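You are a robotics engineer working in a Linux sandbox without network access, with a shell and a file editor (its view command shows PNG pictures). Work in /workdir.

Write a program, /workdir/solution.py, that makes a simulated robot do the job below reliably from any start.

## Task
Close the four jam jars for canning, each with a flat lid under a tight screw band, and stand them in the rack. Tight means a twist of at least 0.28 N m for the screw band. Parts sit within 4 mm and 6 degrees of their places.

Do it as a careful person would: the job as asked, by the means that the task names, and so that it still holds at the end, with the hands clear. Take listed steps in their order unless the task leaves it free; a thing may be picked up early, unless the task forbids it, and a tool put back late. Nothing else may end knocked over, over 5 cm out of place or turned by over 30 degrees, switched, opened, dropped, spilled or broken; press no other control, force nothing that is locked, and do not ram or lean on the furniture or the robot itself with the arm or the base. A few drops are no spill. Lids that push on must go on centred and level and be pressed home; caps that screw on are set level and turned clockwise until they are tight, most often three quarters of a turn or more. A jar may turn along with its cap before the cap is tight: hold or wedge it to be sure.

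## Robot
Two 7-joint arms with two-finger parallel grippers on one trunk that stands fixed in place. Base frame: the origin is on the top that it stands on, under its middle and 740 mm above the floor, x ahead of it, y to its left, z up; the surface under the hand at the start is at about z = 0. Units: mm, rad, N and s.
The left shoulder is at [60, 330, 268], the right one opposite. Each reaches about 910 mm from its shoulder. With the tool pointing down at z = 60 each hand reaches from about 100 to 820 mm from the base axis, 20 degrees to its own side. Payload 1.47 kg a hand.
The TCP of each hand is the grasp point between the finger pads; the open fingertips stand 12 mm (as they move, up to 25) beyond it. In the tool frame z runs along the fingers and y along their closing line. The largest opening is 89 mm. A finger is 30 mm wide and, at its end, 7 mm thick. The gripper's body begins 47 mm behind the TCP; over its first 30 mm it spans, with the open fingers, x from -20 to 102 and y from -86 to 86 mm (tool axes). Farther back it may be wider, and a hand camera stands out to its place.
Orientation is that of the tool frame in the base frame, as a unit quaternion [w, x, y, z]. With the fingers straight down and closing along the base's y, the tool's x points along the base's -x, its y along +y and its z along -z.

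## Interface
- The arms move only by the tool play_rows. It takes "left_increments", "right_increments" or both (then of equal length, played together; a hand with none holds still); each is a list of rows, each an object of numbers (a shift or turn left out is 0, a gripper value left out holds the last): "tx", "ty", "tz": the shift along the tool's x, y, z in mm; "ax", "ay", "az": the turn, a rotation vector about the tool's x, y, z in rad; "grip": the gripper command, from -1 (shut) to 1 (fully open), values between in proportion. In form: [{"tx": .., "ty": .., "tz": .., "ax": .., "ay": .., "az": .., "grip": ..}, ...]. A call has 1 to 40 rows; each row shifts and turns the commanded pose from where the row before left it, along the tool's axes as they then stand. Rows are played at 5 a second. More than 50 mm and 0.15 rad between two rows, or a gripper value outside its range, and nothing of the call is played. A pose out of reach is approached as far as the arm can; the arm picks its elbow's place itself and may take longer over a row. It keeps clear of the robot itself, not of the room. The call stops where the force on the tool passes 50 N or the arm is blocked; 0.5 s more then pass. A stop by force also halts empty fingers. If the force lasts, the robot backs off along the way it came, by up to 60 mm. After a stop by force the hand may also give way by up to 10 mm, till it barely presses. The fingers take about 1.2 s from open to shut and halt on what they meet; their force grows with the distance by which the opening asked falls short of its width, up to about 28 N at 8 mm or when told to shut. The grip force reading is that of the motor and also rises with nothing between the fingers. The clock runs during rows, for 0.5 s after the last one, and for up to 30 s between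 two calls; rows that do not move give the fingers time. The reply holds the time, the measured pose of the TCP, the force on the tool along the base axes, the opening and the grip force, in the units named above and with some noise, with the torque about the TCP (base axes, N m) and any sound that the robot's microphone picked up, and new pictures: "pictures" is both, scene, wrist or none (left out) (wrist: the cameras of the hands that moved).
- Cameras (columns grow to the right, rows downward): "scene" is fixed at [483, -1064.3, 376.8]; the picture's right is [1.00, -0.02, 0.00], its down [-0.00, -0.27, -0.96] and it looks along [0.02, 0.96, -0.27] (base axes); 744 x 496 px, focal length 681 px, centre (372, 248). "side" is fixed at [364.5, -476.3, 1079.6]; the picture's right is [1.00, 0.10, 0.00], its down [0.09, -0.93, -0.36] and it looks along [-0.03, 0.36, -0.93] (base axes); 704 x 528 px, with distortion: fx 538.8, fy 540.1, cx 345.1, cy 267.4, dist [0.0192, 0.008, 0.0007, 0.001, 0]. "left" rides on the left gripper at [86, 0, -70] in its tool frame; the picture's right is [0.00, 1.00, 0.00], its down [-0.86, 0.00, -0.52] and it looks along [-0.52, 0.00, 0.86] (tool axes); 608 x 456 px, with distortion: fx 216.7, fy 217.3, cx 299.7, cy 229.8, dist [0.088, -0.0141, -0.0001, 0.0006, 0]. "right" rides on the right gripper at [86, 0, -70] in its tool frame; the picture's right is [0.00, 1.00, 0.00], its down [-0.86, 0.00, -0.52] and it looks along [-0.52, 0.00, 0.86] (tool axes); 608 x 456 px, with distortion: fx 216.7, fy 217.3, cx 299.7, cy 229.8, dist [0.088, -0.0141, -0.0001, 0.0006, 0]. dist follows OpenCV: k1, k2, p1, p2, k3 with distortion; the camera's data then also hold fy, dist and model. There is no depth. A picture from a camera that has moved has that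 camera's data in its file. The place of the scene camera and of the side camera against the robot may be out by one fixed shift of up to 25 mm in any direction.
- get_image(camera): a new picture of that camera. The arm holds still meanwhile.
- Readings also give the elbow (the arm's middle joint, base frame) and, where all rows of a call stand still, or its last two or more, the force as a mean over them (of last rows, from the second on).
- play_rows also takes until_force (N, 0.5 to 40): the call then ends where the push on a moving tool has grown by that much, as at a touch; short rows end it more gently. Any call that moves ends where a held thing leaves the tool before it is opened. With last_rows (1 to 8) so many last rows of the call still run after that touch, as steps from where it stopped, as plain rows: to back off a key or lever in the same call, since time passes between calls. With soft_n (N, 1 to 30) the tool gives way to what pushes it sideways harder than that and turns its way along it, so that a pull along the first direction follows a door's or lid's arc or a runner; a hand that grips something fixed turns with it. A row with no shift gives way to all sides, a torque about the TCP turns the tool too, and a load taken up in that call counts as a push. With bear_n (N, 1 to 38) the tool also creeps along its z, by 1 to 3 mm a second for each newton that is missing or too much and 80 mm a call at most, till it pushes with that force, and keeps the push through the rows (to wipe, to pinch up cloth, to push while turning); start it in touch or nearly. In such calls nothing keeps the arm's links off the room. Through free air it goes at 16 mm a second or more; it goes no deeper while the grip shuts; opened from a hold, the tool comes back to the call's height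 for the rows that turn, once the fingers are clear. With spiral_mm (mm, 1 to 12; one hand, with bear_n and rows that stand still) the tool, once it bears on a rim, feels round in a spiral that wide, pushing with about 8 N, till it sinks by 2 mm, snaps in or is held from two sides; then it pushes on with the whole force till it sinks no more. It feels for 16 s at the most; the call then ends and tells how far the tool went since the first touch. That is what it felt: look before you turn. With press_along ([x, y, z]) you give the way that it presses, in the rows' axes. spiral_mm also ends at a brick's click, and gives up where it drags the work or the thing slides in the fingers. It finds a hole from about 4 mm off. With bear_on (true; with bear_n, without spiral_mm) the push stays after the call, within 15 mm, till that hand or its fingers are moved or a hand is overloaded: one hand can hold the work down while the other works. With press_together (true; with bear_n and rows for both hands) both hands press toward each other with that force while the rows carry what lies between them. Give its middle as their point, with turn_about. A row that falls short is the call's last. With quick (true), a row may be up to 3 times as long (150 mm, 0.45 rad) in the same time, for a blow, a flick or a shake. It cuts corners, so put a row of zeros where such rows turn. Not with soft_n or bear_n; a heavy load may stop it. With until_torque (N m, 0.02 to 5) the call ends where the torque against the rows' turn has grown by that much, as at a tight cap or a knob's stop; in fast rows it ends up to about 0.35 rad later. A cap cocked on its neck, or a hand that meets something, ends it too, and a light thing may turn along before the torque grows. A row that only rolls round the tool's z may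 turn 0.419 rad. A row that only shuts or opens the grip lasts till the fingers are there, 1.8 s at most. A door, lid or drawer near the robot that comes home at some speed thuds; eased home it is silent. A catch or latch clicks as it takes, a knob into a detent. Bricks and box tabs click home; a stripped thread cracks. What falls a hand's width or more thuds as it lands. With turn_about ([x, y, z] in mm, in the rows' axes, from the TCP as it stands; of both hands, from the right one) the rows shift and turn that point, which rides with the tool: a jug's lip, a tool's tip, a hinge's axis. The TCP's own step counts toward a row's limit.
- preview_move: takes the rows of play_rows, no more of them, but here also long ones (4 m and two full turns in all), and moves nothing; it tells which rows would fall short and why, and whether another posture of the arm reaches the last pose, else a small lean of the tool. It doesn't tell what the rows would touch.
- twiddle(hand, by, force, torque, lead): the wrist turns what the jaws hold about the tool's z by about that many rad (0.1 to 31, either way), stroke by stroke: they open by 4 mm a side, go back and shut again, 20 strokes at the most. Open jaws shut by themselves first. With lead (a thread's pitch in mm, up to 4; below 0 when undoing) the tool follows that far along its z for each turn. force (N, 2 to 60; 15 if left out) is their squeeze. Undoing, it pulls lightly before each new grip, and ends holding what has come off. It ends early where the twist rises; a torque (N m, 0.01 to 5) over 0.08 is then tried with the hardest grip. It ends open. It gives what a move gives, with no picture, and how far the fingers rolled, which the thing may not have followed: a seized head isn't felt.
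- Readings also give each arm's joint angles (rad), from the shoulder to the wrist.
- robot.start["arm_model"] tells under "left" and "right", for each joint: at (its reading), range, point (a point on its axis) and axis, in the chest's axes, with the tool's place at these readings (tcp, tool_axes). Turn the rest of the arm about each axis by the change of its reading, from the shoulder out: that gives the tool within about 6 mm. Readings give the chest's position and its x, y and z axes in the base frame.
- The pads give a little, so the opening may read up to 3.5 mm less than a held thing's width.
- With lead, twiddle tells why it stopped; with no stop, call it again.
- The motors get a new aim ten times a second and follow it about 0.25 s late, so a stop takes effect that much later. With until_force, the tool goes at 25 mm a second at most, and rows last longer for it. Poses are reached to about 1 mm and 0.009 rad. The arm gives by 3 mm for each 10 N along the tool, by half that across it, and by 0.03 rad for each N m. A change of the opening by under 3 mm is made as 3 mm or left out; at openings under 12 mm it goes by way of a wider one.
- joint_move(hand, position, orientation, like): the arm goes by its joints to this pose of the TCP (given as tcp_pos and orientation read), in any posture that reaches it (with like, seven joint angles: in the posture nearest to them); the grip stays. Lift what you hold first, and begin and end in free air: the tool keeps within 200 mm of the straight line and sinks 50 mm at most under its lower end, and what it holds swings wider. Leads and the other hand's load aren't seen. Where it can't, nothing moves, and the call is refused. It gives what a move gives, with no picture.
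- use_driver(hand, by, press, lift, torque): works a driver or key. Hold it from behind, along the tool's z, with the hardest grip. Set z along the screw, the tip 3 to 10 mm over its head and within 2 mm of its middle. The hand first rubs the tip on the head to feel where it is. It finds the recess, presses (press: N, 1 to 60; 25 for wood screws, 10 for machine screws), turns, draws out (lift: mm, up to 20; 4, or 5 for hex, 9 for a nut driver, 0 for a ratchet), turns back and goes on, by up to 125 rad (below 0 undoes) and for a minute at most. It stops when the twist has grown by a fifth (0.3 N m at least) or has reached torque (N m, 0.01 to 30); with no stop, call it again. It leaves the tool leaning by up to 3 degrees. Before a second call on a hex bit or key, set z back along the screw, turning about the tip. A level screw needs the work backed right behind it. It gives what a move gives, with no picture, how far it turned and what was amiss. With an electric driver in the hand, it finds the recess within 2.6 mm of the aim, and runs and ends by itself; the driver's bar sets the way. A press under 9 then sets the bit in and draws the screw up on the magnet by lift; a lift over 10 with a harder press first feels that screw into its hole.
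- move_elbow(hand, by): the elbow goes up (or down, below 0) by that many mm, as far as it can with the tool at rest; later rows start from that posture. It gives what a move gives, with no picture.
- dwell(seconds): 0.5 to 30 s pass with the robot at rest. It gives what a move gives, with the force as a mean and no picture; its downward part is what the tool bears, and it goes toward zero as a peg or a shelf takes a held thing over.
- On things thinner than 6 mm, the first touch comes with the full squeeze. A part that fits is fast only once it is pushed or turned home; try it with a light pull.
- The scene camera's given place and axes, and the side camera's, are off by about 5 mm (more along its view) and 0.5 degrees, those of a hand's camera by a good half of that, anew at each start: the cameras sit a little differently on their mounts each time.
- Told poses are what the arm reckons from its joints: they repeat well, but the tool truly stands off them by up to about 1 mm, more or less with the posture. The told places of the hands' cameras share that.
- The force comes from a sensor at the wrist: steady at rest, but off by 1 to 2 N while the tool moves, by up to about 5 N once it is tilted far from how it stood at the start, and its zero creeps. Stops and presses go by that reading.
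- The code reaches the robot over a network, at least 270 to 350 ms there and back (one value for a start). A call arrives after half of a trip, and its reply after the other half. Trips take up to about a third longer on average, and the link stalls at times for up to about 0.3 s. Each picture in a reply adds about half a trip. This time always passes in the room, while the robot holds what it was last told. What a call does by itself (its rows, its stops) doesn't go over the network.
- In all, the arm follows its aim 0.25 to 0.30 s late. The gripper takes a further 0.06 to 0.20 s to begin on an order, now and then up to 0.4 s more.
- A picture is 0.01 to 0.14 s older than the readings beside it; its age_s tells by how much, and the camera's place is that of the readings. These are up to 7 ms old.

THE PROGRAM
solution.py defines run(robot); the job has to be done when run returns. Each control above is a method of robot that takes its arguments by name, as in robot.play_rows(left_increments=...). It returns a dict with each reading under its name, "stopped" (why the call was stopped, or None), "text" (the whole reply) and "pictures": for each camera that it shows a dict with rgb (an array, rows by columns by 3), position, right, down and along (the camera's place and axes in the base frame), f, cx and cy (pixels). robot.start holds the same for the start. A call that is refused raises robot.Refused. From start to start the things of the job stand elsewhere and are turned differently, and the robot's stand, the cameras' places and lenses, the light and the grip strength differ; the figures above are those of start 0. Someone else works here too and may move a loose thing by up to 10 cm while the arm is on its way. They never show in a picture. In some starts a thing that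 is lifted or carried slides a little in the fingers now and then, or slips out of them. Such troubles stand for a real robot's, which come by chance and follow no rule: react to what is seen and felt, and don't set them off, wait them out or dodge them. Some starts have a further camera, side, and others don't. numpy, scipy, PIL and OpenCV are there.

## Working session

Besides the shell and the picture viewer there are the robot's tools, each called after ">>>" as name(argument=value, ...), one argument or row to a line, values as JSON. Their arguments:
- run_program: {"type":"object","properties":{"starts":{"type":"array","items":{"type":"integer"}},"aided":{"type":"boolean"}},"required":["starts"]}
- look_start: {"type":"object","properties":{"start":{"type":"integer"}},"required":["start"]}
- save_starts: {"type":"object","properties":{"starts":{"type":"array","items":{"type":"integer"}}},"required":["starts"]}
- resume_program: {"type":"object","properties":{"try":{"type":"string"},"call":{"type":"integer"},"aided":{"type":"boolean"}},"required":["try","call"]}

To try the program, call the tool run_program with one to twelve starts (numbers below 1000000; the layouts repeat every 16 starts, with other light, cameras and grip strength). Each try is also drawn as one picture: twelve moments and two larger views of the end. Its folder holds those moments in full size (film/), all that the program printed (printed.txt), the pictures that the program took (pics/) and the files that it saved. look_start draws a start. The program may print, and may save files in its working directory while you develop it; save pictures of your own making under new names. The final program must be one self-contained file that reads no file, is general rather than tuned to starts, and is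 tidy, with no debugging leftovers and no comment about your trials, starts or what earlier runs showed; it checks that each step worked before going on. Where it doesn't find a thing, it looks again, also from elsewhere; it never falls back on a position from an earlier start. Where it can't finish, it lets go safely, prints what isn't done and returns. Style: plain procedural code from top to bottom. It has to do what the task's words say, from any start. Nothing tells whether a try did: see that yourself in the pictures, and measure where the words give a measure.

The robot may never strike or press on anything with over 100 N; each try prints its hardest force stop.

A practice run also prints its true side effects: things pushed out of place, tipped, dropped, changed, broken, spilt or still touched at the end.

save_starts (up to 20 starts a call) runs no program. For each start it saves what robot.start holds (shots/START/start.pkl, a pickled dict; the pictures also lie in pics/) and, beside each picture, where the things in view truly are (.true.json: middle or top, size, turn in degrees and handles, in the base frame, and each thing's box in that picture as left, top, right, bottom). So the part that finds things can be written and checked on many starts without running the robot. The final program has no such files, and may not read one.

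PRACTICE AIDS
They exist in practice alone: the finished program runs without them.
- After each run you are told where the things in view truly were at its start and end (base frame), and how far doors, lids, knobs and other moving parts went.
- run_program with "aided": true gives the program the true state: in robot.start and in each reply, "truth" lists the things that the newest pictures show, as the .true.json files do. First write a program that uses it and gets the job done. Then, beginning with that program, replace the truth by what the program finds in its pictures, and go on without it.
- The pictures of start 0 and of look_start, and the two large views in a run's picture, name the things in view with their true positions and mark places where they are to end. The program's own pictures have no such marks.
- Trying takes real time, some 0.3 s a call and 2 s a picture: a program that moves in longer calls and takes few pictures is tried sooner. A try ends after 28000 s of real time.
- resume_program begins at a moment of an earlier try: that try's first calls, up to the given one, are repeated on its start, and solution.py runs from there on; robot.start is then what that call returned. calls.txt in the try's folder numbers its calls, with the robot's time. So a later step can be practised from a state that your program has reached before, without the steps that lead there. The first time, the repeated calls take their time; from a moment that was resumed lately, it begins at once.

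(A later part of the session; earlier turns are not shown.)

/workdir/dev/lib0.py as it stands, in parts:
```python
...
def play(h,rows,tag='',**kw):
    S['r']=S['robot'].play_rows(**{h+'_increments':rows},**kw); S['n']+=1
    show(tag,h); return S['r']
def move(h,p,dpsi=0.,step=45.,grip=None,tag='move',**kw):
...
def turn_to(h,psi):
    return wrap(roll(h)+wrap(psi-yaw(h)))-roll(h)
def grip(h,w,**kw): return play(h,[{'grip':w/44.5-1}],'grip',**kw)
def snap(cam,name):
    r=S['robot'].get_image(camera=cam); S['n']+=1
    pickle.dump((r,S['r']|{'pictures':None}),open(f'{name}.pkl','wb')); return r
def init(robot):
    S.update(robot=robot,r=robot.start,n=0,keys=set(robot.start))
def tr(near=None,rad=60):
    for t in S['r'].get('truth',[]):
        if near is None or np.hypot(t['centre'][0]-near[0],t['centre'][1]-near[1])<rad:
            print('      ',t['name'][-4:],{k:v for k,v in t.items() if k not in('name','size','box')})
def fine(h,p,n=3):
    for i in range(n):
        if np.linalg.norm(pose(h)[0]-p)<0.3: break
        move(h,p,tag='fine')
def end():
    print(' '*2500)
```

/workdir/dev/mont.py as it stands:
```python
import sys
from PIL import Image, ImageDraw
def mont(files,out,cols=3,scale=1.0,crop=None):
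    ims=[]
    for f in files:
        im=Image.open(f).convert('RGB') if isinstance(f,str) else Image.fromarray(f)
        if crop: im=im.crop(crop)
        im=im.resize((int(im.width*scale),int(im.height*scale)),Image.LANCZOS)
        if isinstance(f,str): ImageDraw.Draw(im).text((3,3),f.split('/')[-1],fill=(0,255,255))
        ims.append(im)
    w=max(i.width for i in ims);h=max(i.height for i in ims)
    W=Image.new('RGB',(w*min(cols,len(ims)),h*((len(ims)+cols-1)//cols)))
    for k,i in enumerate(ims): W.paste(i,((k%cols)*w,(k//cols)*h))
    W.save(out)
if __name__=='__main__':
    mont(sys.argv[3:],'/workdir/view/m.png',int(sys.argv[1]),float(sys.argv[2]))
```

```bash
cd /workdir; cut -c1-330 runs/003_start4/printed.txt; ls runs/003_start4/pics/*.png | tr '\n' ' '
```

```text
[1] move t=5.4 p=[690.7, -50.1, 120.8] yaw=-0.3 F=[0.3, -0.6, 0.1] T=[0.09, 0.04, -0.02] w=74.8 gf=0.0 stop=None {}
[2] move t=6.8 p=[689.3, -46.7, 38.4] yaw=-0.3 F=[0.2, 0.3, -0.2] T=[-0.04, 0.04, 0.01] w=74.8 gf=0.1 stop=None {}
[3] fine t=7.9 p=[690.2, -47.7, 39.6] yaw=-0.3 F=[0.0, 0.2, 0.1] T=[-0.03, 0.0, -0.01] w=74.8 gf=0.1 stop=None {}
[4] fine t=8.9 p=[690.2, -48.1, 38.5] yaw=-0.3 F=[-0.1, -0.1, 0.3] T=[0.01, -0.02, 0.0] w=74.8 gf=0.1 stop=None {}
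[5] fine t=10.0 p=[690.2, -48.0, 38.5] yaw=-0.3 F=[-0.1, 0.4, 0.1] T=[-0.06, -0.02, 0.0] w=74.8 gf=0.1 stop=None {}
[7] grip t=12.3 p=[689.2, -48.3, 39.7] yaw=-0.3 F=[0.2, 0.1, 2.5] T=[-0.04, 0.02, -0.01] w=53.2 gf=17.4 stop=None {'left_mean force': [-0.08, -0.01, -0.06], 'right_mean force': [-0.04, -0.03, 0.94]}
[9] move t=14.2 p=[690.2, -48.3, 119.6] yaw=-0.3 F=[0.1, 0.2, 0.4] T=[-0.04, 0.02, 0.0] w=53.2 gf=16.7 stop=None {}
[11] move t=16.1 p=[605.0, -88.2, 119.5] yaw=-0.2 F=[-0.2, -0.5, 0.4] T=[0.08, -0.01, 0.0] w=53.2 gf=16.9 stop=None {}
[12] move t=17.2 p=[605.2, -89.3, 103.1] yaw=-0.2 F=[0.1, 0.2, 0.0] T=[-0.03, 0.03, 0.0] w=53.2 gf=17.3 stop=None {}
[13] fine t=18.2 p=[605.2, -89.7, 102.9] yaw=-0.2 F=[0.0, 0.2, 0.3] T=[-0.04, 0.0, 0.0] w=53.2 gf=16.6 stop=None {}
[14] fine t=19.3 p=[605.4, -88.4, 102.8] yaw=-0.2 F=[0.1, 0.2, 0.2] T=[-0.02, 0.01, -0.01] w=53.2 gf=16.7 stop=None {}
[15] fine t=20.3 p=[604.4, -89.3, 103.0] yaw=-0.2 F=[0.1, 0.3, 0.3] T=[-0.05, 0.02, 0.0] w=53.2 gf=17.1 stop=None {}
[17] move t=22.9 p=[605.3, -89.8, 96.5] yaw=-0.2 F=[-0.2, -0.2, 0.8] T=[-0.01, 0.0, 0.0] w=53.2 gf=17.2 stop=stopped in row 7 (right hand): the force on the tool changed by as much as was asked; the commanded pose now lies on the row's line, as far along as the tool got {'stopped in row 7 (right hand)': "the force on the tool ch
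        jar {'centre': [605.0, -89.0, 38.0], 'yaw': -88.0, 'tilt': 0, 'foot_top_z': [0.0, 76.0]}
        lid {'centre': [606.0, -89.0, 79.0], 'yaw': 0.0, 'tilt': 0, 'foot_top_z': [77.0, 82.0]}
[18] grip t=24.9 p=[604.9, -88.9, 96.6] yaw=-0.2 F=[-0.2, -0.2, 0.2] T=[0.04, -0.02, -0.01] w=74.8 gf=0.1 stop=None {'left_mean force': [-0.14, 0.01, -0.05], 'right_mean force': [-0.06, -0.19, 0.39]}
[19] move t=25.9 p=[605.4, -89.9, 129.3] yaw=-0.2 F=[0.6, 0.6, -0.1] T=[-0.08, 0.09, -0.02] w=74.8 gf=0.1 stop=None {}
        jar {'centre': [605.0, -89.0, 38.0], 'yaw': -88.0, 'tilt': 0, 'foot_top_z': [0.0, 76.0]}
        lid {'centre': [606.0, -89.0, 76.0], 'yaw': 0.0, 'tilt': 0, 'foot_top_z': [74.0, 78.0]}
[20] move t=29.1 p=[244.8, -203.6, 130.3] yaw=-0.2 F=[0.1, 0.0, 0.5] T=[0.0, 0.02, -0.01] w=74.8 gf=0.1 stop=None {}
[21] move t=30.5 p=[246.3, -204.3, 22.9] yaw=-0.2 F=[-0.2, 0.1, 0.2] T=[-0.01, -0.03, -0.01] w=74.8 gf=0.0 stop=None {}
[22] fine t=31.6 p=[246.6, -203.6, 22.5] yaw=-0.2 F=[-0.2, 0.2, 0.9] T=[-0.03, -0.03, -0.01] w=74.8 gf=0.1 stop=None {}
[23] fine t=32.6 p=[245.9, -204.2, 23.5] yaw=-0.2 F=[0.2, 0.2, 0.3] T=[-0.03, 0.03, 0.0] w=74.8 gf=0.0 stop=None {}
[24] fine t=33.7 p=[245.8, -204.2, 23.4] yaw=-0.2 F=[-0.3, 0.0, 0.1] T=[0.0, -0.03, 0.0] w=74.8 gf=0.1 stop=None {}
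[26] grip t=36.3 p=[245.6, -204.1, 23.0] yaw=-0.2 F=[-0.1, -0.1, 0.8] T=[0.03, -0.03, 0.0] w=60.4 gf=26.2 stop=None {'left_mean force': [-0.19, 0.34, -0.01], 'right_mean force': [-0.21, -0.03, 0.66]}
[28] move t=38.3 p=[246.5, -203.2, 129.7] yaw=-0.2 F=[-0.2, 0.2, 0.4] T=[-0.03, -0.03, -0.01] w=60.4 gf=19.9 stop=None {}
[30] move t=41.5 p=[605.4, -89.5, 128.6] yaw=-0.1 F=[-0.3, 0.8, -0.4] T=[-0.09, -0.03, -0.01] w=60.4 gf=26.8 stop=None {}
[31] move t=42.5 p=[604.4, -88.3, 109.2] yaw=-0.2 F=[0.0, -0.3, 0.1] T=[0.04, -0.01, 0.0] w=60.4 gf=27.0 stop=None {}
[32] fine t=43.6 p=[605.2, -89.2, 107.3] yaw=-0.2 F=[-0.4, 0.3, 0.1] T=[-0.03, -0.05, -0.01] w=60.4 gf=26.2 stop=None {}
[33] fine t=44.6 p=[605.1, -89.1, 107.4] yaw=-0.2 F=[-0.3, 0.2, 0.2] T=[-0.03, -0.05, -0.01] w=60.4 gf=26.6 stop=None {}
[34] fine t=45.7 p=[604.8, -88.9, 108.1] yaw=-0.2 F=[-0.1, 0.1, 0.2] T=[0.0, -0.02, -0.01] w=60.4 gf=26.3 stop=None {}
[36] move t=49.1 p=[605.7, -89.6, 93.6] yaw=-0.2 F=[0.1, -0.4, 1.0] T=[0.03, -0.01, 0.0] w=60.4 gf=26.1 stop=stopped in row 11 (right hand): the force on the tool changed by as much as was asked; the commanded pose now lies on the row's line, as far along as the tool got {'stopped in row 11 (right hand)': "the force on the tool 
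        jar {'centre': [606.0, -89.0, 38.0], 'yaw': -87.0, 'tilt': 0, 'foot_top_z': [0.0, 76.0]}
        lid {'centre': [607.0, -89.0, 76.0], 'yaw': 1.0, 'tilt': 0, 'foot_top_z': [74.0, 78.0]}
       band {'centre': [606.0, -89.0, 78.0], 'yaw': 132.0, 'tilt': 0, 'foot_top_z': [71.0, 86.0]}
[37] turn t=50.7 p=[605.7, -88.3, 93.4] yaw=-16.0 F=[-0.1, -1.3, 7.5] T=[-0.11, 0.05, 0.03] w=60.4 gf=26.6 stop=None {}
        jar {'centre': [606.0, -88.0, 38.0], 'yaw': -91.0, 'tilt': 0, 'foot_top_z': [0.0, 76.0]}
        lid {'centre': [607.0, -88.0, 76.0], 'yaw': -3.0, 'tilt': 0, 'foot_top_z': [74.0, 78.0]}
       band {'centre': [606.0, -88.0, 78.0], 'yaw': 117.0, 'tilt': 0, 'foot_top_z': [71.0, 85.0]}
[38] turn t=52.0 p=[605.7, -88.2, 93.2] yaw=-32.0 F=[0.3, -0.6, 8.2] T=[-0.17, 0.2, 0.03] w=60.4 gf=26.3 stop=None {}
        jar {'centre': [606.0, -88.0, 38.0], 'yaw': -91.0, 'tilt': 0, 'foot_top_z': [0.0, 76.0]}
        lid {'centre': [607.0, -88.0, 76.0], 'yaw': -3.0, 'tilt': 0, 'foot_top_z': [74.0, 78.0]}
       band {'centre': [606.0, -88.0, 78.0], 'yaw': 101.0, 'tilt': 0, 'foot_top_z': [71.0, 85.0]}
[39] turn t=53.2 p=[605.8, -88.1, 92.9] yaw=-48.0 F=[0.1, -0.8, 7.6] T=[-0.06, 0.18, 0.03] w=60.4 gf=26.7 stop=None {}
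        jar {'centre': [606.0, -88.0, 38.0], 'yaw': -91.0, 'tilt': 0, 'foot_top_z': [0.0, 76.0]}
        lid {'centre': [607.0, -88.0, 76.0], 'yaw': -3.0, 'tilt': 0, 'foot_top_z': [74.0, 78.0]}
       band {'centre': [606.0, -88.0, 78.0], 'yaw': 85.0, 'tilt': 0, 'foot_top_z': [70.0, 85.0]}
[40] turn t=54.5 p=[605.7, -88.1, 92.2] yaw=-64.1 F=[-0.5, -1.1, 7.5] T=[-0.11, 0.11, 0.03] w=60.4 gf=26.8 stop=None {}
        jar {'centre': [606.0, -88.0, 38.0], 'yaw': -91.0, 'tilt': 0, 'foot_top_z': [0.0, 76.0]}
        lid {'centre': [607.0, -88.0, 76.0], 'yaw': -3.0, 'tilt': 0, 'foot_top_z': [74.0, 78.0]}
       band {'centre': [606.0, -88.0, 77.0], 'yaw': 68.0, 'tilt': 0, 'foot_top_z': [70.0, 85.0]}
[41] turn t=55.7 p=[605.8, -88.1, 92.0] yaw=-80.1 F=[-0.1, -1.3, 7.7] T=[-0.07, 0.16, 0.03] w=60.4 gf=26.5 stop=None {}
        jar {'centre': [606.0, -88.0, 38.0], 'yaw': -91.0, 'tilt': 0, 'foot_top_z': [0.0, 76.0]}
        lid {'centre': [607.0, -88.0, 76.0], 'yaw': -3.0, 'tilt': 0, 'foot_top_z': [74.0, 78.0]}
       band {'centre': [606.0, -88.0, 77.0], 'yaw': 52.0, 'tilt': 0, 'foot_top_z': [70.0, 85.0]}
[42] turn t=57.0 p=[605.8, -87.9, 91.7] yaw=-96.3 F=[-1.1, -0.9, 8.2] T=[-0.01, 0.05, 0.05] w=60.4 gf=26.1 stop=None {}
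        jar {'centre': [606.0, -88.0, 38.0], 'yaw': -92.0, 'tilt': 0, 'foot_top_z': [0.0, 76.0]}
        lid {'centre': [606.0, -88.0, 76.0], 'yaw': -4.0, 'tilt': 0, 'foot_top_z': [74.0, 78.0]}
       band {'centre': [606.0, -88.0, 77.0], 'yaw': 36.0, 'tilt': 0, 'foot_top_z': [70.0, 84.0]}
[43] turn t=58.2 p=[605.7, -87.6, 91.8] yaw=-112.2 F=[0.6, -0.2, 5.6] T=[0.0, 0.1, 0.04] w=60.4 gf=26.0 stop=None {}
        jar {'centre': [606.0, -88.0, 38.0], 'yaw': -93.0, 'tilt': 0, 'foot_top_z': [0.0, 76.0]}
        lid {'centre': [606.0, -88.0, 76.0], 'yaw': -5.0, 'tilt': 0, 'foot_top_z': [74.0, 78.0]}
       band {'centre': [606.0, -88.0, 77.0], 'yaw': 20.0, 'tilt': 0, 'foot_top_z': [70.0, 84.0]}
[44] turn t=59.8 p=[605.2, -88.5, 88.5] yaw=-128.6 F=[-0.5, 1.0, 3.4] T=[0.09, 0.21, -0.02] w=60.4 gf=25.9 stop=None {}
        jar {'centre': [605.0, -89.0, 38.0], 'yaw': -101.0, 'tilt': 0, 'foot_top_z': [0.0, 76.0]}
        lid {'centre': [605.0, -89.0, 76.0], 'yaw': -13.0, 'tilt': 0, 'foot_top_z': [74.0, 78.0]}
       band {'centre': [605.0, -89.0, 77.0], 'yaw': 3.0, 'tilt': 0, 'foot_top_z': [69.0, 84.0]}
[45] turn t=61.1 p=[606.1, -89.2, 88.4] yaw=-136.2 F=[0.4, 2.1, 3.9] T=[0.05, 0.06, -0.01] w=60.4 gf=26.0 stop=None {'right hand out of reach, approached as far as the arm can': 'row 2 (row 2: joint 1, 7 at its end (1 is at the shoulder); short by 0.0 mm and 0.14 rad)'}
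        jar {'centre': [605.0, -89.0, 38.0], 'yaw': -104.0, 'tilt': 0, 'foot_top_z': [0.0, 76.0]}
        lid {'centre': [606.0, -90.0, 76.0], 'yaw': -16.0, 'tilt': 0, 'foot_top_z': [74.0, 78.0]}
       band {'centre': [605.0, -89.0, 77.0], 'yaw': -4.0, 'tilt': 0, 'foot_top_z': [69.0, 84.0]}
[46] turn t=62.1 p=[606.1, -89.3, 88.5] yaw=-136.2 F=[0.3, 2.5, 3.1] T=[0.07, 0.0, -0.01] w=60.4 gf=25.5 stop=None {'right hand out of reach, approached as far as the arm can': 'row 1 (row 1: joint 1, 7 at its end (1 is at the shoulder); short by 0.0 mm and 0.14 rad)'}
        jar {'centre': [605.0, -89.0, 38.0], 'yaw': -104.0, 'tilt': 0, 'foot_top_z': [0.0, 76.0]}
        lid {'centre': [606.0, -90.0, 76.0], 'yaw': -16.0, 'tilt': 0, 'foot_top_z': [74.0, 78.0]}
       band {'centre': [605.0, -90.0, 77.0], 'yaw': -4.0, 'tilt': 0, 'foot_top_z': [69.0, 84.0]}
[47]  t=63.2 p=[606.1, -89.3, 88.5] yaw=-136.2 F=[0.4, 2.7, 3.4] T=[0.04, 0.02, -0.01] w=60.4 gf=26.1 stop=None {'left_mean force': [0.01, 0.16, 0.0], 'right_mean force': [0.45, 2.57, 3.39]}
[47] twiddle t=101.0 p=[606.1, -91.4, 87.2] yaw=59.5 F=[-0.4, 0.4, 0.2] T=[-0.05, -0.06, -0.01] w=75.6 gf=0.1 stop=None {'left_mean force': [-0.16, 0.23, 0.19], 'right_mean force': [-0.4, 0.45, 0.17], 'fingers rolled': 6.004, 'strokes': 4}
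        jar {'centre': [606.0, -90.0, 38.0], 'yaw': -2.0, 'tilt': 0, 'foot_top_z': [0.0, 76.0]}
        lid {'centre': [606.0, -90.0, 76.0], 'yaw': 85.0, 'tilt': 0, 'foot_top_z': [74.0, 78.0]}
       band {'centre': [606.0, -90.0, 75.0], 'yaw': 10.0, 'tilt': 0, 'foot_top_z': [68.0, 83.0]}
[47] twiddle t=121.4 p=[604.8, -92.5, 86.8] yaw=-104.5 F=[-0.2, 0.3, 0.1] T=[-0.04, -0.03, 0.0] w=74.4 gf=0.0 stop=None {'left_mean force': [-0.13, 0.31, 0.18], 'right_mean force': [-0.21, 0.28, 0.3], 'fingers rolled': 6.004, 'strokes': 3}
        jar {'centre': [606.0, -90.0, 38.0], 'yaw': 117.0, 'tilt': 0, 'foot_top_z': [0.0, 76.0]}
        lid {'centre': [605.0, -90.0, 76.0], 'yaw': -156.0, 'tilt': 0, 'foot_top_z': [74.0, 78.0]}
       band {'centre': [606.0, -90.0, 74.0], 'yaw': 26.0, 'tilt': 0, 'foot_top_z': [67.0, 81.0]}
[48] move t=122.5 p=[605.2, -89.9, 128.6] yaw=-104.5 F=[-0.5, -0.4, 0.0] T=[0.03, -0.08, -0.01] w=74.4 gf=0.1 stop=None {}
        jar {'centre': [606.0, -90.0, 38.0], 'yaw': 117.0, 'tilt': 0, 'foot_top_z': [0.0, 76.0]}
        lid {'centre': [605.0, -90.0, 76.0], 'yaw': -156.0, 'tilt': 0, 'foot_top_z': [74.0, 78.0]}
       band {'centre': [606.0, -90.0, 74.0], 'yaw': 26.0, 'tilt': 0, 'foot_top_z': [67.0, 81.0]}
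                                                                                                                                                                                                                                                                                                                                          
runs/003_start4/pics/000_left.png runs/003_start4/pics/000_right.png runs/003_start4/pics/000_scene.png runs/003_start4/pics/000_side.png runs/003_start4/pics/007_right.png runs/003_start4/pics/010_right.png runs/003_start4/pics/012_right.png runs/003_start4/pics/019_right.png runs/003_start4/pics/020_right.png runs/003_start4/pics/020_scene.png runs/003_start4/pics/022_right.png runs/003_start4/pics/022_scene.png runs/003_start4/pics/029_right.png runs/003_start4/pics/031_right.png runs/003_start4/pics/034_right.png runs/003_start4/pics/041_right.png runs/003_start4/pics/042_right.png runs/003_start4/pics/042_scene.png runs/003_start4/pics/055_right.png runs/003_start4/pics/055_scene.png runs/003_start4/pics/060_right.png runs/003_start4/pics/060_scene.png 
```

```bash
cd /workdir; python3 -c "
import sys; sys.path.insert(0,'dev')
from mont import *
P='runs/003_start4/pics/'
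mont([P+f'{k:03d}_right.png' for k in (7,12,19,22,29,34,41,55,60)],'view/m.png',3,2,(150,160,450,400))
"
```

```text
(no output)
```

View /workdir/view/m.png

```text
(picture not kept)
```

```bash
cd /workdir; tail -5 runs/003_start4/calls.txt; cat dev/lib0.py > solution.py; cat >> solution.py <<'E'
def run(robot):
    init(robot); h='right'
    J=[605.6,-90]
    move(h,J+[130],turn_to(h,2.2))
    move(h,J+[90]); fine(h,J+[90],1)
    grip(h,0)
    for f in (15,25,36):
        play(h,[{}]*4,'bear',bear_n=f); tr(J)
        for k in range(6):
            play(h,[{'az':0.07}]*2,f'turn{f}',bear_n=f,until_torque=0.6); tr(J)
    grip(h,75)
    move(h,J+[150]); tr(J)
    move(h,[400,-150,250],turn_to(h,0))
    move('left',[400,60,330],turn_to('left',np.pi/2),grip=89)
    snap('left','hand_a')
    move(h,[400,-150,100]); snap('left','hand_b'); snap('scene','hand_s0')
    move(h,[500,-250,100],turn_to(h,np.radians(43))); snap('scene','hand_s1')
    move(h,[500,-250,100],turn_to(h,np.radians(-47)),grip=60); snap('scene','hand_s2')
    end()
E
```

```text
46 62.1 s play_rows
47 63.2 s play_rows
48 101.0 s twiddle
49 121.4 s twiddle
50 122.5 s play_rows
```

>>> resume_program(
  try="003_start4",
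  call=50,
  aided=true,
)

```text
start 4: the program ran to its end; ended at 185 s after 37 calls; force stops 0; side effects: none; picture: runs/004_start4/film.png
truly, at the start (base frame, mm): canning rack middle [387.0, 2.0, 27.0], turned 70.0 degrees; strawberry jam jar middle [210.0, 68.0, 38.0], turned 113.0 degrees; flat lid middle [110.0, 48.0, 22.0], turned 0.0 degrees; strawberry jam jar middle [574.0, 42.0, 38.0], turned 17.0 degrees; flat lid middle [690.0, 48.0, 22.0], turned 0.0 degrees; strawberry jam jar middle [94.0, -192.0, 38.0], turned -96.0 degrees; flat lid middle [110.0, -48.0, 22.0], turned 0.0 degrees; strawberry jam jar middle [605.0, -89.0, 38.0], turned -88.0 degrees; flat lid middle [690.0, -48.0, 22.0], turned 0.0 degrees; screw band middle [17.0, -96.0, 7.0], turned -99.0 degrees; screw band middle [763.0, 179.0, 7.0], turned 174.0 degrees; screw band middle [246.0, -204.0, 7.0], turned 133.0 degrees; screw band middle [807.0, -62.0, 7.0], turned -2.0 degrees; leaflet middle [441.0, 308.0, 133.0], turned -13.0 degrees
truly, at the end (base frame, mm): canning rack middle [387.0, 2.0, 27.0], turned 70.0 degrees; strawberry jam jar middle [210.0, 68.0, 38.0], turned 113.0 degrees; flat lid middle [110.0, 48.0, 22.0], turned 0.0 degrees; strawberry jam jar middle [574.0, 42.0, 38.0], turned 17.0 degrees; flat lid middle [690.0, 48.0, 22.0], turned 0.0 degrees; strawberry jam jar middle [94.0, -192.0, 38.0], turned -96.0 degrees; flat lid middle [110.0, -48.0, 22.0], turned 0.0 degrees; strawberry jam jar middle [615.0, -87.0, 38.0], turned 27.0 degrees; flat lid middle [615.0, -87.0, 76.0], turned 114.0 degrees; screw band middle [17.0, -96.0, 7.0], turned -99.0 degrees; screw band middle [763.0, 179.0, 7.0], turned 174.0 degrees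; screw band middle [615.0, -87.0, 73.0], turned -117.0 degrees; screw band middle [807.0, -62.0, 7.0], turned -2.0 degrees; leaflet middle [441.0, 308.0, 133.0], turned -13.0 degrees
```

```bash
cd /workdir; grep -v ' lid ' runs/004_start4/printed.txt | sed "s/'left_mean force[^]]*],//; s/'centre': //; s/'foot_top_z'/z/" | cut -c1-190; ls runs/004_start4/pics/*.png | xargs -n1 basename | tr '\n' ' '
```

```text
[1] move t=129.5 p=[605.4, -89.2, 129.6] yaw=126.0 F=[-0.2, 0.3, 0.1] T=[-0.05, -0.03, -0.01] w=74.4 gf=0.1 stop=None {}
[2] move t=130.7 p=[604.7, -89.7, 89.8] yaw=125.8 F=[-0.1, 0.2, 0.4] T=[-0.04, -0.02, -0.01] w=74.4 gf=0.1 stop=None {}
[3] fine t=131.7 p=[606.2, -89.9, 89.8] yaw=125.8 F=[-0.3, 0.4, 0.2] T=[-0.06, -0.06, -0.01] w=74.4 gf=0.0 stop=None {}
[4] grip t=133.9 p=[606.0, -89.9, 89.9] yaw=125.8 F=[-0.8, -0.1, 0.4] T=[-0.01, -0.11, -0.01] w=59.6 gf=26.5 stop=None { 'right_mean force': [-0.63, 0.07, 0.25]}
[5] bear t=135.5 p=[606.4, -89.6, 89.9] yaw=125.8 F=[-6.4, -5.2, 16.4] T=[-0.14, 0.18, 0.0] w=59.6 gf=26.1 stop=None { 'right_mean force': [-5.43, -4.11, 13.16]}
        jar {[606.0, -89.0, 38.0], 'yaw': 117.0, 'tilt': 0, z: [0.0, 76.0]}
       band {[606.0, -89.0, 74.0], 'yaw': 26.0, 'tilt': 0, z: [67.0, 81.0]}
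[6] turn15 t=136.8 p=[606.6, -88.9, 89.6] yaw=118.3 F=[-4.2, -3.0, 14.3] T=[-0.03, 0.01, 0.02] w=59.6 gf=26.3 stop=None {}
        jar {[606.0, -88.0, 38.0], 'yaw': 115.0, 'tilt': 0, z: [0.0, 76.0]}
       band {[606.0, -88.0, 74.0], 'yaw': 18.0, 'tilt': 0, z: [67.0, 81.0]}
[7] turn15 t=138.1 p=[606.5, -88.6, 89.4] yaw=110.0 F=[-4.7, -1.7, 13.6] T=[-0.1, 0.11, 0.02] w=59.6 gf=26.1 stop=None {}
        jar {[606.0, -88.0, 38.0], 'yaw': 115.0, 'tilt': 0, z: [0.0, 76.0]}
       band {[606.0, -88.0, 74.0], 'yaw': 10.0, 'tilt': 0, z: [67.0, 81.0]}
[8] turn15 t=139.3 p=[606.6, -87.7, 89.3] yaw=102.0 F=[-4.9, -2.2, 14.0] T=[-0.05, -0.02, 0.04] w=59.6 gf=27.4 stop=None {}
        jar {[607.0, -87.0, 38.0], 'yaw': 113.0, 'tilt': 0, z: [0.0, 76.0]}
       band {[607.0, -87.0, 74.0], 'yaw': 2.0, 'tilt': 0, z: [66.0, 81.0]}
[9] turn15 t=140.5 p=[606.5, -87.7, 89.1] yaw=94.2 F=[-2.2, -0.5, 13.5] T=[0.01, 0.02, 0.03] w=59.6 gf=26.3 stop=None {}
        jar {[607.0, -87.0, 38.0], 'yaw': 113.0, 'tilt': 0, z: [0.0, 76.0]}
       band {[607.0, -87.0, 74.0], 'yaw': -6.0, 'tilt': 0, z: [66.0, 81.0]}
[10] turn15 t=141.8 p=[606.5, -87.7, 89.0] yaw=86.0 F=[-3.2, -1.4, 14.9] T=[0.0, 0.02, 0.02] w=59.6 gf=26.4 stop=None {}
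        jar {[607.0, -87.0, 38.0], 'yaw': 113.0, 'tilt': 0, z: [0.0, 76.0]}
       band {[607.0, -87.0, 73.0], 'yaw': -14.0, 'tilt': 0, z: [66.0, 81.0]}
[11] turn15 t=143.0 p=[606.5, -87.7, 88.9] yaw=77.9 F=[-3.5, -1.7, 15.2] T=[-0.11, 0.02, 0.03] w=59.6 gf=26.8 stop=None {}
        jar {[607.0, -87.0, 38.0], 'yaw': 113.0, 'tilt': 0, z: [0.0, 76.0]}
       band {[607.0, -87.0, 73.0], 'yaw': -22.0, 'tilt': 0, z: [66.0, 81.0]}
[12] bear t=144.7 p=[606.7, -87.4, 77.1] yaw=78.0 F=[-3.7, 0.0, 13.6] T=[-0.01, 0.07, -0.02] w=59.2 gf=25.7 stop=None { 'right_mean force': [-3.34, -0.71, 15.14]}
        jar {[607.0, -87.0, 38.0], 'yaw': 113.0, 'tilt': 0, z: [0.0, 76.0]}
       band {[607.0, -87.0, 73.0], 'yaw': -23.0, 'tilt': 0, z: [66.0, 81.0]}
[13] turn25 t=146.2 p=[607.7, -87.1, 70.2] yaw=70.3 F=[0.0, 1.3, 12.3] T=[-0.12, 0.02, 0.07] w=59.2 gf=25.4 stop=None {}
        jar {[607.0, -87.0, 38.0], 'yaw': 110.0, 'tilt': 0, z: [0.0, 76.0]}
       band {[607.0, -87.0, 73.0], 'yaw': -31.0, 'tilt': 0, z: [66.0, 81.0]}
[14] turn25 t=147.4 p=[608.0, -87.2, 63.4] yaw=62.1 F=[-0.4, 0.6, 12.2] T=[-0.14, -0.07, 0.1] w=58.9 gf=24.9 stop=None {}
        jar {[608.0, -87.0, 38.0], 'yaw': 103.0, 'tilt': 0, z: [0.0, 76.0]}
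       band {[608.0, -87.0, 73.0], 'yaw': -39.0, 'tilt': 0, z: [66.0, 81.0]}
[15] turn25 t=148.6 p=[608.0, -87.8, 56.2] yaw=54.2 F=[0.2, -0.1, 13.3] T=[0.03, -0.01, 0.16] w=59.2 gf=24.8 stop=None {}
        jar {[608.0, -87.0, 38.0], 'yaw': 95.0, 'tilt': 0, z: [0.0, 76.0]}
       band {[608.0, -87.0, 73.0], 'yaw': -47.0, 'tilt': 0, z: [66.0, 81.0]}
[16] turn25 t=149.9 p=[608.3, -87.3, 50.8] yaw=46.4 F=[-1.6, -0.9, 16.1] T=[-0.02, -0.02, 0.13] w=58.9 gf=24.7 stop=None {}
        jar {[608.0, -87.0, 38.0], 'yaw': 88.0, 'tilt': 0, z: [0.0, 76.0]}
       band {[608.0, -87.0, 73.0], 'yaw': -54.0, 'tilt': 0, z: [66.0, 81.0]}
[17] turn25 t=151.7 p=[608.5, -87.0, 45.7] yaw=37.9 F=[0.3, 0.2, 16.9] T=[-0.08, 0.16, 0.06] w=56.8 gf=25.6 stop=None {}
        jar {[608.0, -87.0, 38.0], 'yaw': 83.0, 'tilt': 0, z: [0.0, 76.0]}
       band {[608.0, -87.0, 73.0], 'yaw': -61.0, 'tilt': 0, z: [66.0, 81.0]}
[18] turn25 t=152.9 p=[609.4, -87.2, 45.4] yaw=30.2 F=[-2.2, -3.4, 23.9] T=[-0.09, 0.25, 0.24] w=56.8 gf=26.5 stop=None {}
        jar {[609.0, -87.0, 38.0], 'yaw': 75.0, 'tilt': 0, z: [0.0, 76.0]}
       band {[609.0, -87.0, 73.0], 'yaw': -68.0, 'tilt': 0, z: [66.0, 81.0]}
[19] bear t=154.6 p=[609.5, -87.0, 45.4] yaw=29.9 F=[-6.5, -6.9, 36.7] T=[-0.17, 0.41, 0.09] w=56.8 gf=26.4 stop=None { 'right_mean force': [-5.31, -5.86, 33.98]}
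        jar {[609.0, -86.0, 38.0], 'yaw': 75.0, 'tilt': 0, z: [0.0, 76.0]}
       band {[609.0, -86.0, 73.0], 'yaw': -68.0, 'tilt': 0, z: [66.0, 80.0]}
[20] turn36 t=155.8 p=[611.0, -85.3, 45.4] yaw=22.3 F=[-1.4, -1.3, 32.6] T=[-0.28, 0.4, 0.26] w=56.8 gf=26.7 stop=None {}
        jar {[611.0, -85.0, 38.0], 'yaw': 67.0, 'tilt': 0, z: [0.0, 76.0]}
       band {[611.0, -85.0, 73.0], 'yaw': -76.0, 'tilt': 0, z: [66.0, 81.0]}
[21] turn36 t=157.1 p=[612.3, -85.3, 45.6] yaw=14.5 F=[-0.7, -2.2, 34.9] T=[-0.3, 0.16, 0.38] w=56.8 gf=26.5 stop=None {}
        jar {[612.0, -85.0, 38.0], 'yaw': 59.0, 'tilt': 0, z: [0.0, 76.0]}
       band {[612.0, -85.0, 73.0], 'yaw': -84.0, 'tilt': 0, z: [66.0, 81.0]}
[22] turn36 t=158.3 p=[613.6, -85.6, 45.4] yaw=6.3 F=[-0.3, -3.4, 36.6] T=[-0.32, 0.16, 0.32] w=56.8 gf=26.8 stop=None {}
        jar {[613.0, -85.0, 38.0], 'yaw': 51.0, 'tilt': 0, z: [0.0, 76.0]}
       band {[613.0, -85.0, 73.0], 'yaw': -92.0, 'tilt': 0, z: [66.0, 81.0]}
[23] turn36 t=159.6 p=[614.6, -86.6, 45.5] yaw=-1.8 F=[2.2, -3.1, 36.4] T=[-0.36, 0.27, 0.35] w=56.8 gf=27.1 stop=None {}
        jar {[614.0, -86.0, 38.0], 'yaw': 43.0, 'tilt': 0, z: [0.0, 76.0]}
       band {[614.0, -86.0, 73.0], 'yaw': -100.0, 'tilt': 0, z: [66.0, 81.0]}
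[24] turn36 t=160.9 p=[615.2, -87.1, 45.4] yaw=-10.1 F=[2.7, -3.6, 36.2] T=[-0.49, 0.14, 0.41] w=56.8 gf=26.9 stop=None {}
        jar {[615.0, -87.0, 38.0], 'yaw': 35.0, 'tilt': 0, z: [0.0, 76.0]}
       band {[615.0, -87.0, 73.0], 'yaw': -108.0, 'tilt': 0, z: [66.0, 81.0]}
[25] turn36 t=162.2 p=[615.4, -88.1, 45.4] yaw=-18.2 F=[3.2, -1.3, 36.9] T=[-0.6, 0.11, 0.31] w=56.8 gf=27.3 stop=None {}
        jar {[615.0, -88.0, 38.0], 'yaw': 27.0, 'tilt': 0, z: [0.0, 76.0]}
       band {[615.0, -88.0, 73.0], 'yaw': -117.0, 'tilt': 0, z: [66.0, 81.0]}
[26] grip t=164.1 p=[615.3, -87.7, 45.1] yaw=-18.2 F=[-0.1, 0.6, 0.0] T=[-0.09, -0.01, -0.01] w=74.8 gf=0.1 stop=None { 'right_mean force': [-0.29, 0.28, 0.36]}
[27] move t=165.7 p=[597.8, -92.3, 125.5] yaw=-18.3 F=[-0.3, 0.2, 0.1] T=[-0.02, -0.05, 0.0] w=74.8 gf=0.0 stop=None {}
        jar {[615.0, -87.0, 38.0], 'yaw': 27.0, 'tilt': 0, z: [0.0, 76.0]}
       band {[615.0, -87.0, 73.0], 'yaw': -117.0, 'tilt': 0, z: [66.0, 80.0]}
[28] move t=167.9 p=[399.6, -149.9, 249.9] yaw=-0.2 F=[-0.2, 0.4, 0.0] T=[-0.05, -0.01, -0.01] w=74.8 gf=0.1 stop=None {}
[29] move t=175.6 p=[400.3, 60.0, 330.4] yaw=90.0 F=[-0.2, 0.8, -0.1] T=[-0.11, -0.02, 0.01] w=88.8 gf=0.0 stop=None {}
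[31] move t=177.7 p=[400.3, -149.3, 100.0] yaw=-0.1 F=[-0.5, 0.2, 0.5] T=[-0.02, -0.05, -0.01] w=74.8 gf=0.2 stop=None {}
[34] move t=180.8 p=[500.9, -250.8, 100.3] yaw=43.3 F=[0.2, 0.2, 0.2] T=[-0.02, 0.03, 0.0] w=74.8 gf=0.1 stop=None {}
[36] move t=184.5 p=[499.4, -249.8, 99.9] yaw=-47.6 F=[0.4, 0.1, 0.3] T=[-0.01, 0.06, -0.02] w=59.6 gf=0.0 stop=None {}
                                                                                                                                                                                              
063_right.png 063_scene.png 099_left.png 101_left.png 102_scene.png 104_scene.png 106_scene.png 
```

```bash
cd /workdir; cat > dev/cam.py <<'E'
import numpy as np, pickle, cv2, json
from scipy.spatial.transform import Rotation as Rot
def project(c,P):
    P=np.asarray(P,float); d=P-c['position']
    z=d@np.asarray(c['along']); x=d@np.asarray(c['right'])/z; y=d@np.asarray(c['down'])/z
    if 'dist' in c:
        k1,k2,p1,p2,k3=c['dist']; r=x*x+y*y; g=1+r*(k1+r*(k2+r*k3))
        x,y=x*g+2*p1*x*y+p2*(r+2*x*x),y*g+p1*(r+2*y*y)+2*p2*x*y
    return np.stack([c['f']*x+c['cx'],c.get('fy',c['f'])*y+c['cy']],-1)
def load(f):
    r,s=pickle.load(open(f,'rb')); c=list(r['pictures'].values())[0]; return c,s,r
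def hp(s,h):
    q=s[h+'_orientation']; return np.array(s[h+'_tcp_pos']),Rot.from_quat([q[1],q[2],q[3],q[0]]).as_matrix()
E
python3 -c "
import sys; sys.path.insert(0,'dev')
from cam import *; from mont import *
out=[]
for n,ax in (('hand_s1',0),('hand_s2',1)):
    c,s,_=load(f'runs/004_start4/{n}.pkl'); p,R=hp(s,'right')
    u,v=np.meshgrid(np.arange(-130,130,1/3),np.arange(-240,40,1/3))
    P=p+u[...,None]*R[:,ax]+v[...,None]*R[:,2]
    m=project(c,P).astype(np.float32); im=cv2.remap(c['rgb'],m[...,0],m[...,1],cv2.INTER_CUBIC)
    im=(255*(im/255.)**0.7).astype(np.uint8)
    for a in range(-120,130,20): cv2.line(im,((a+130)*3,0),((a+130)*3,840),(0,255,0) if a==0 else (0,120,255),1); cv2.putText(im,str(a),((a+130)*3,835),0,0.4,(255,255,0))
    for a in range(-220,40,20): cv2.line(im,(0,(a+240)*3),(780,(a+240)*3),(0,255,0) if a==0 else (0,120,255),1); cv2.putText(im,str(a),(0,(a+240)*3),0,0.4,(255,255,0))
    out.append(im)
mont(out,'view/m.png',2)
"
```

```text
(no output)
```

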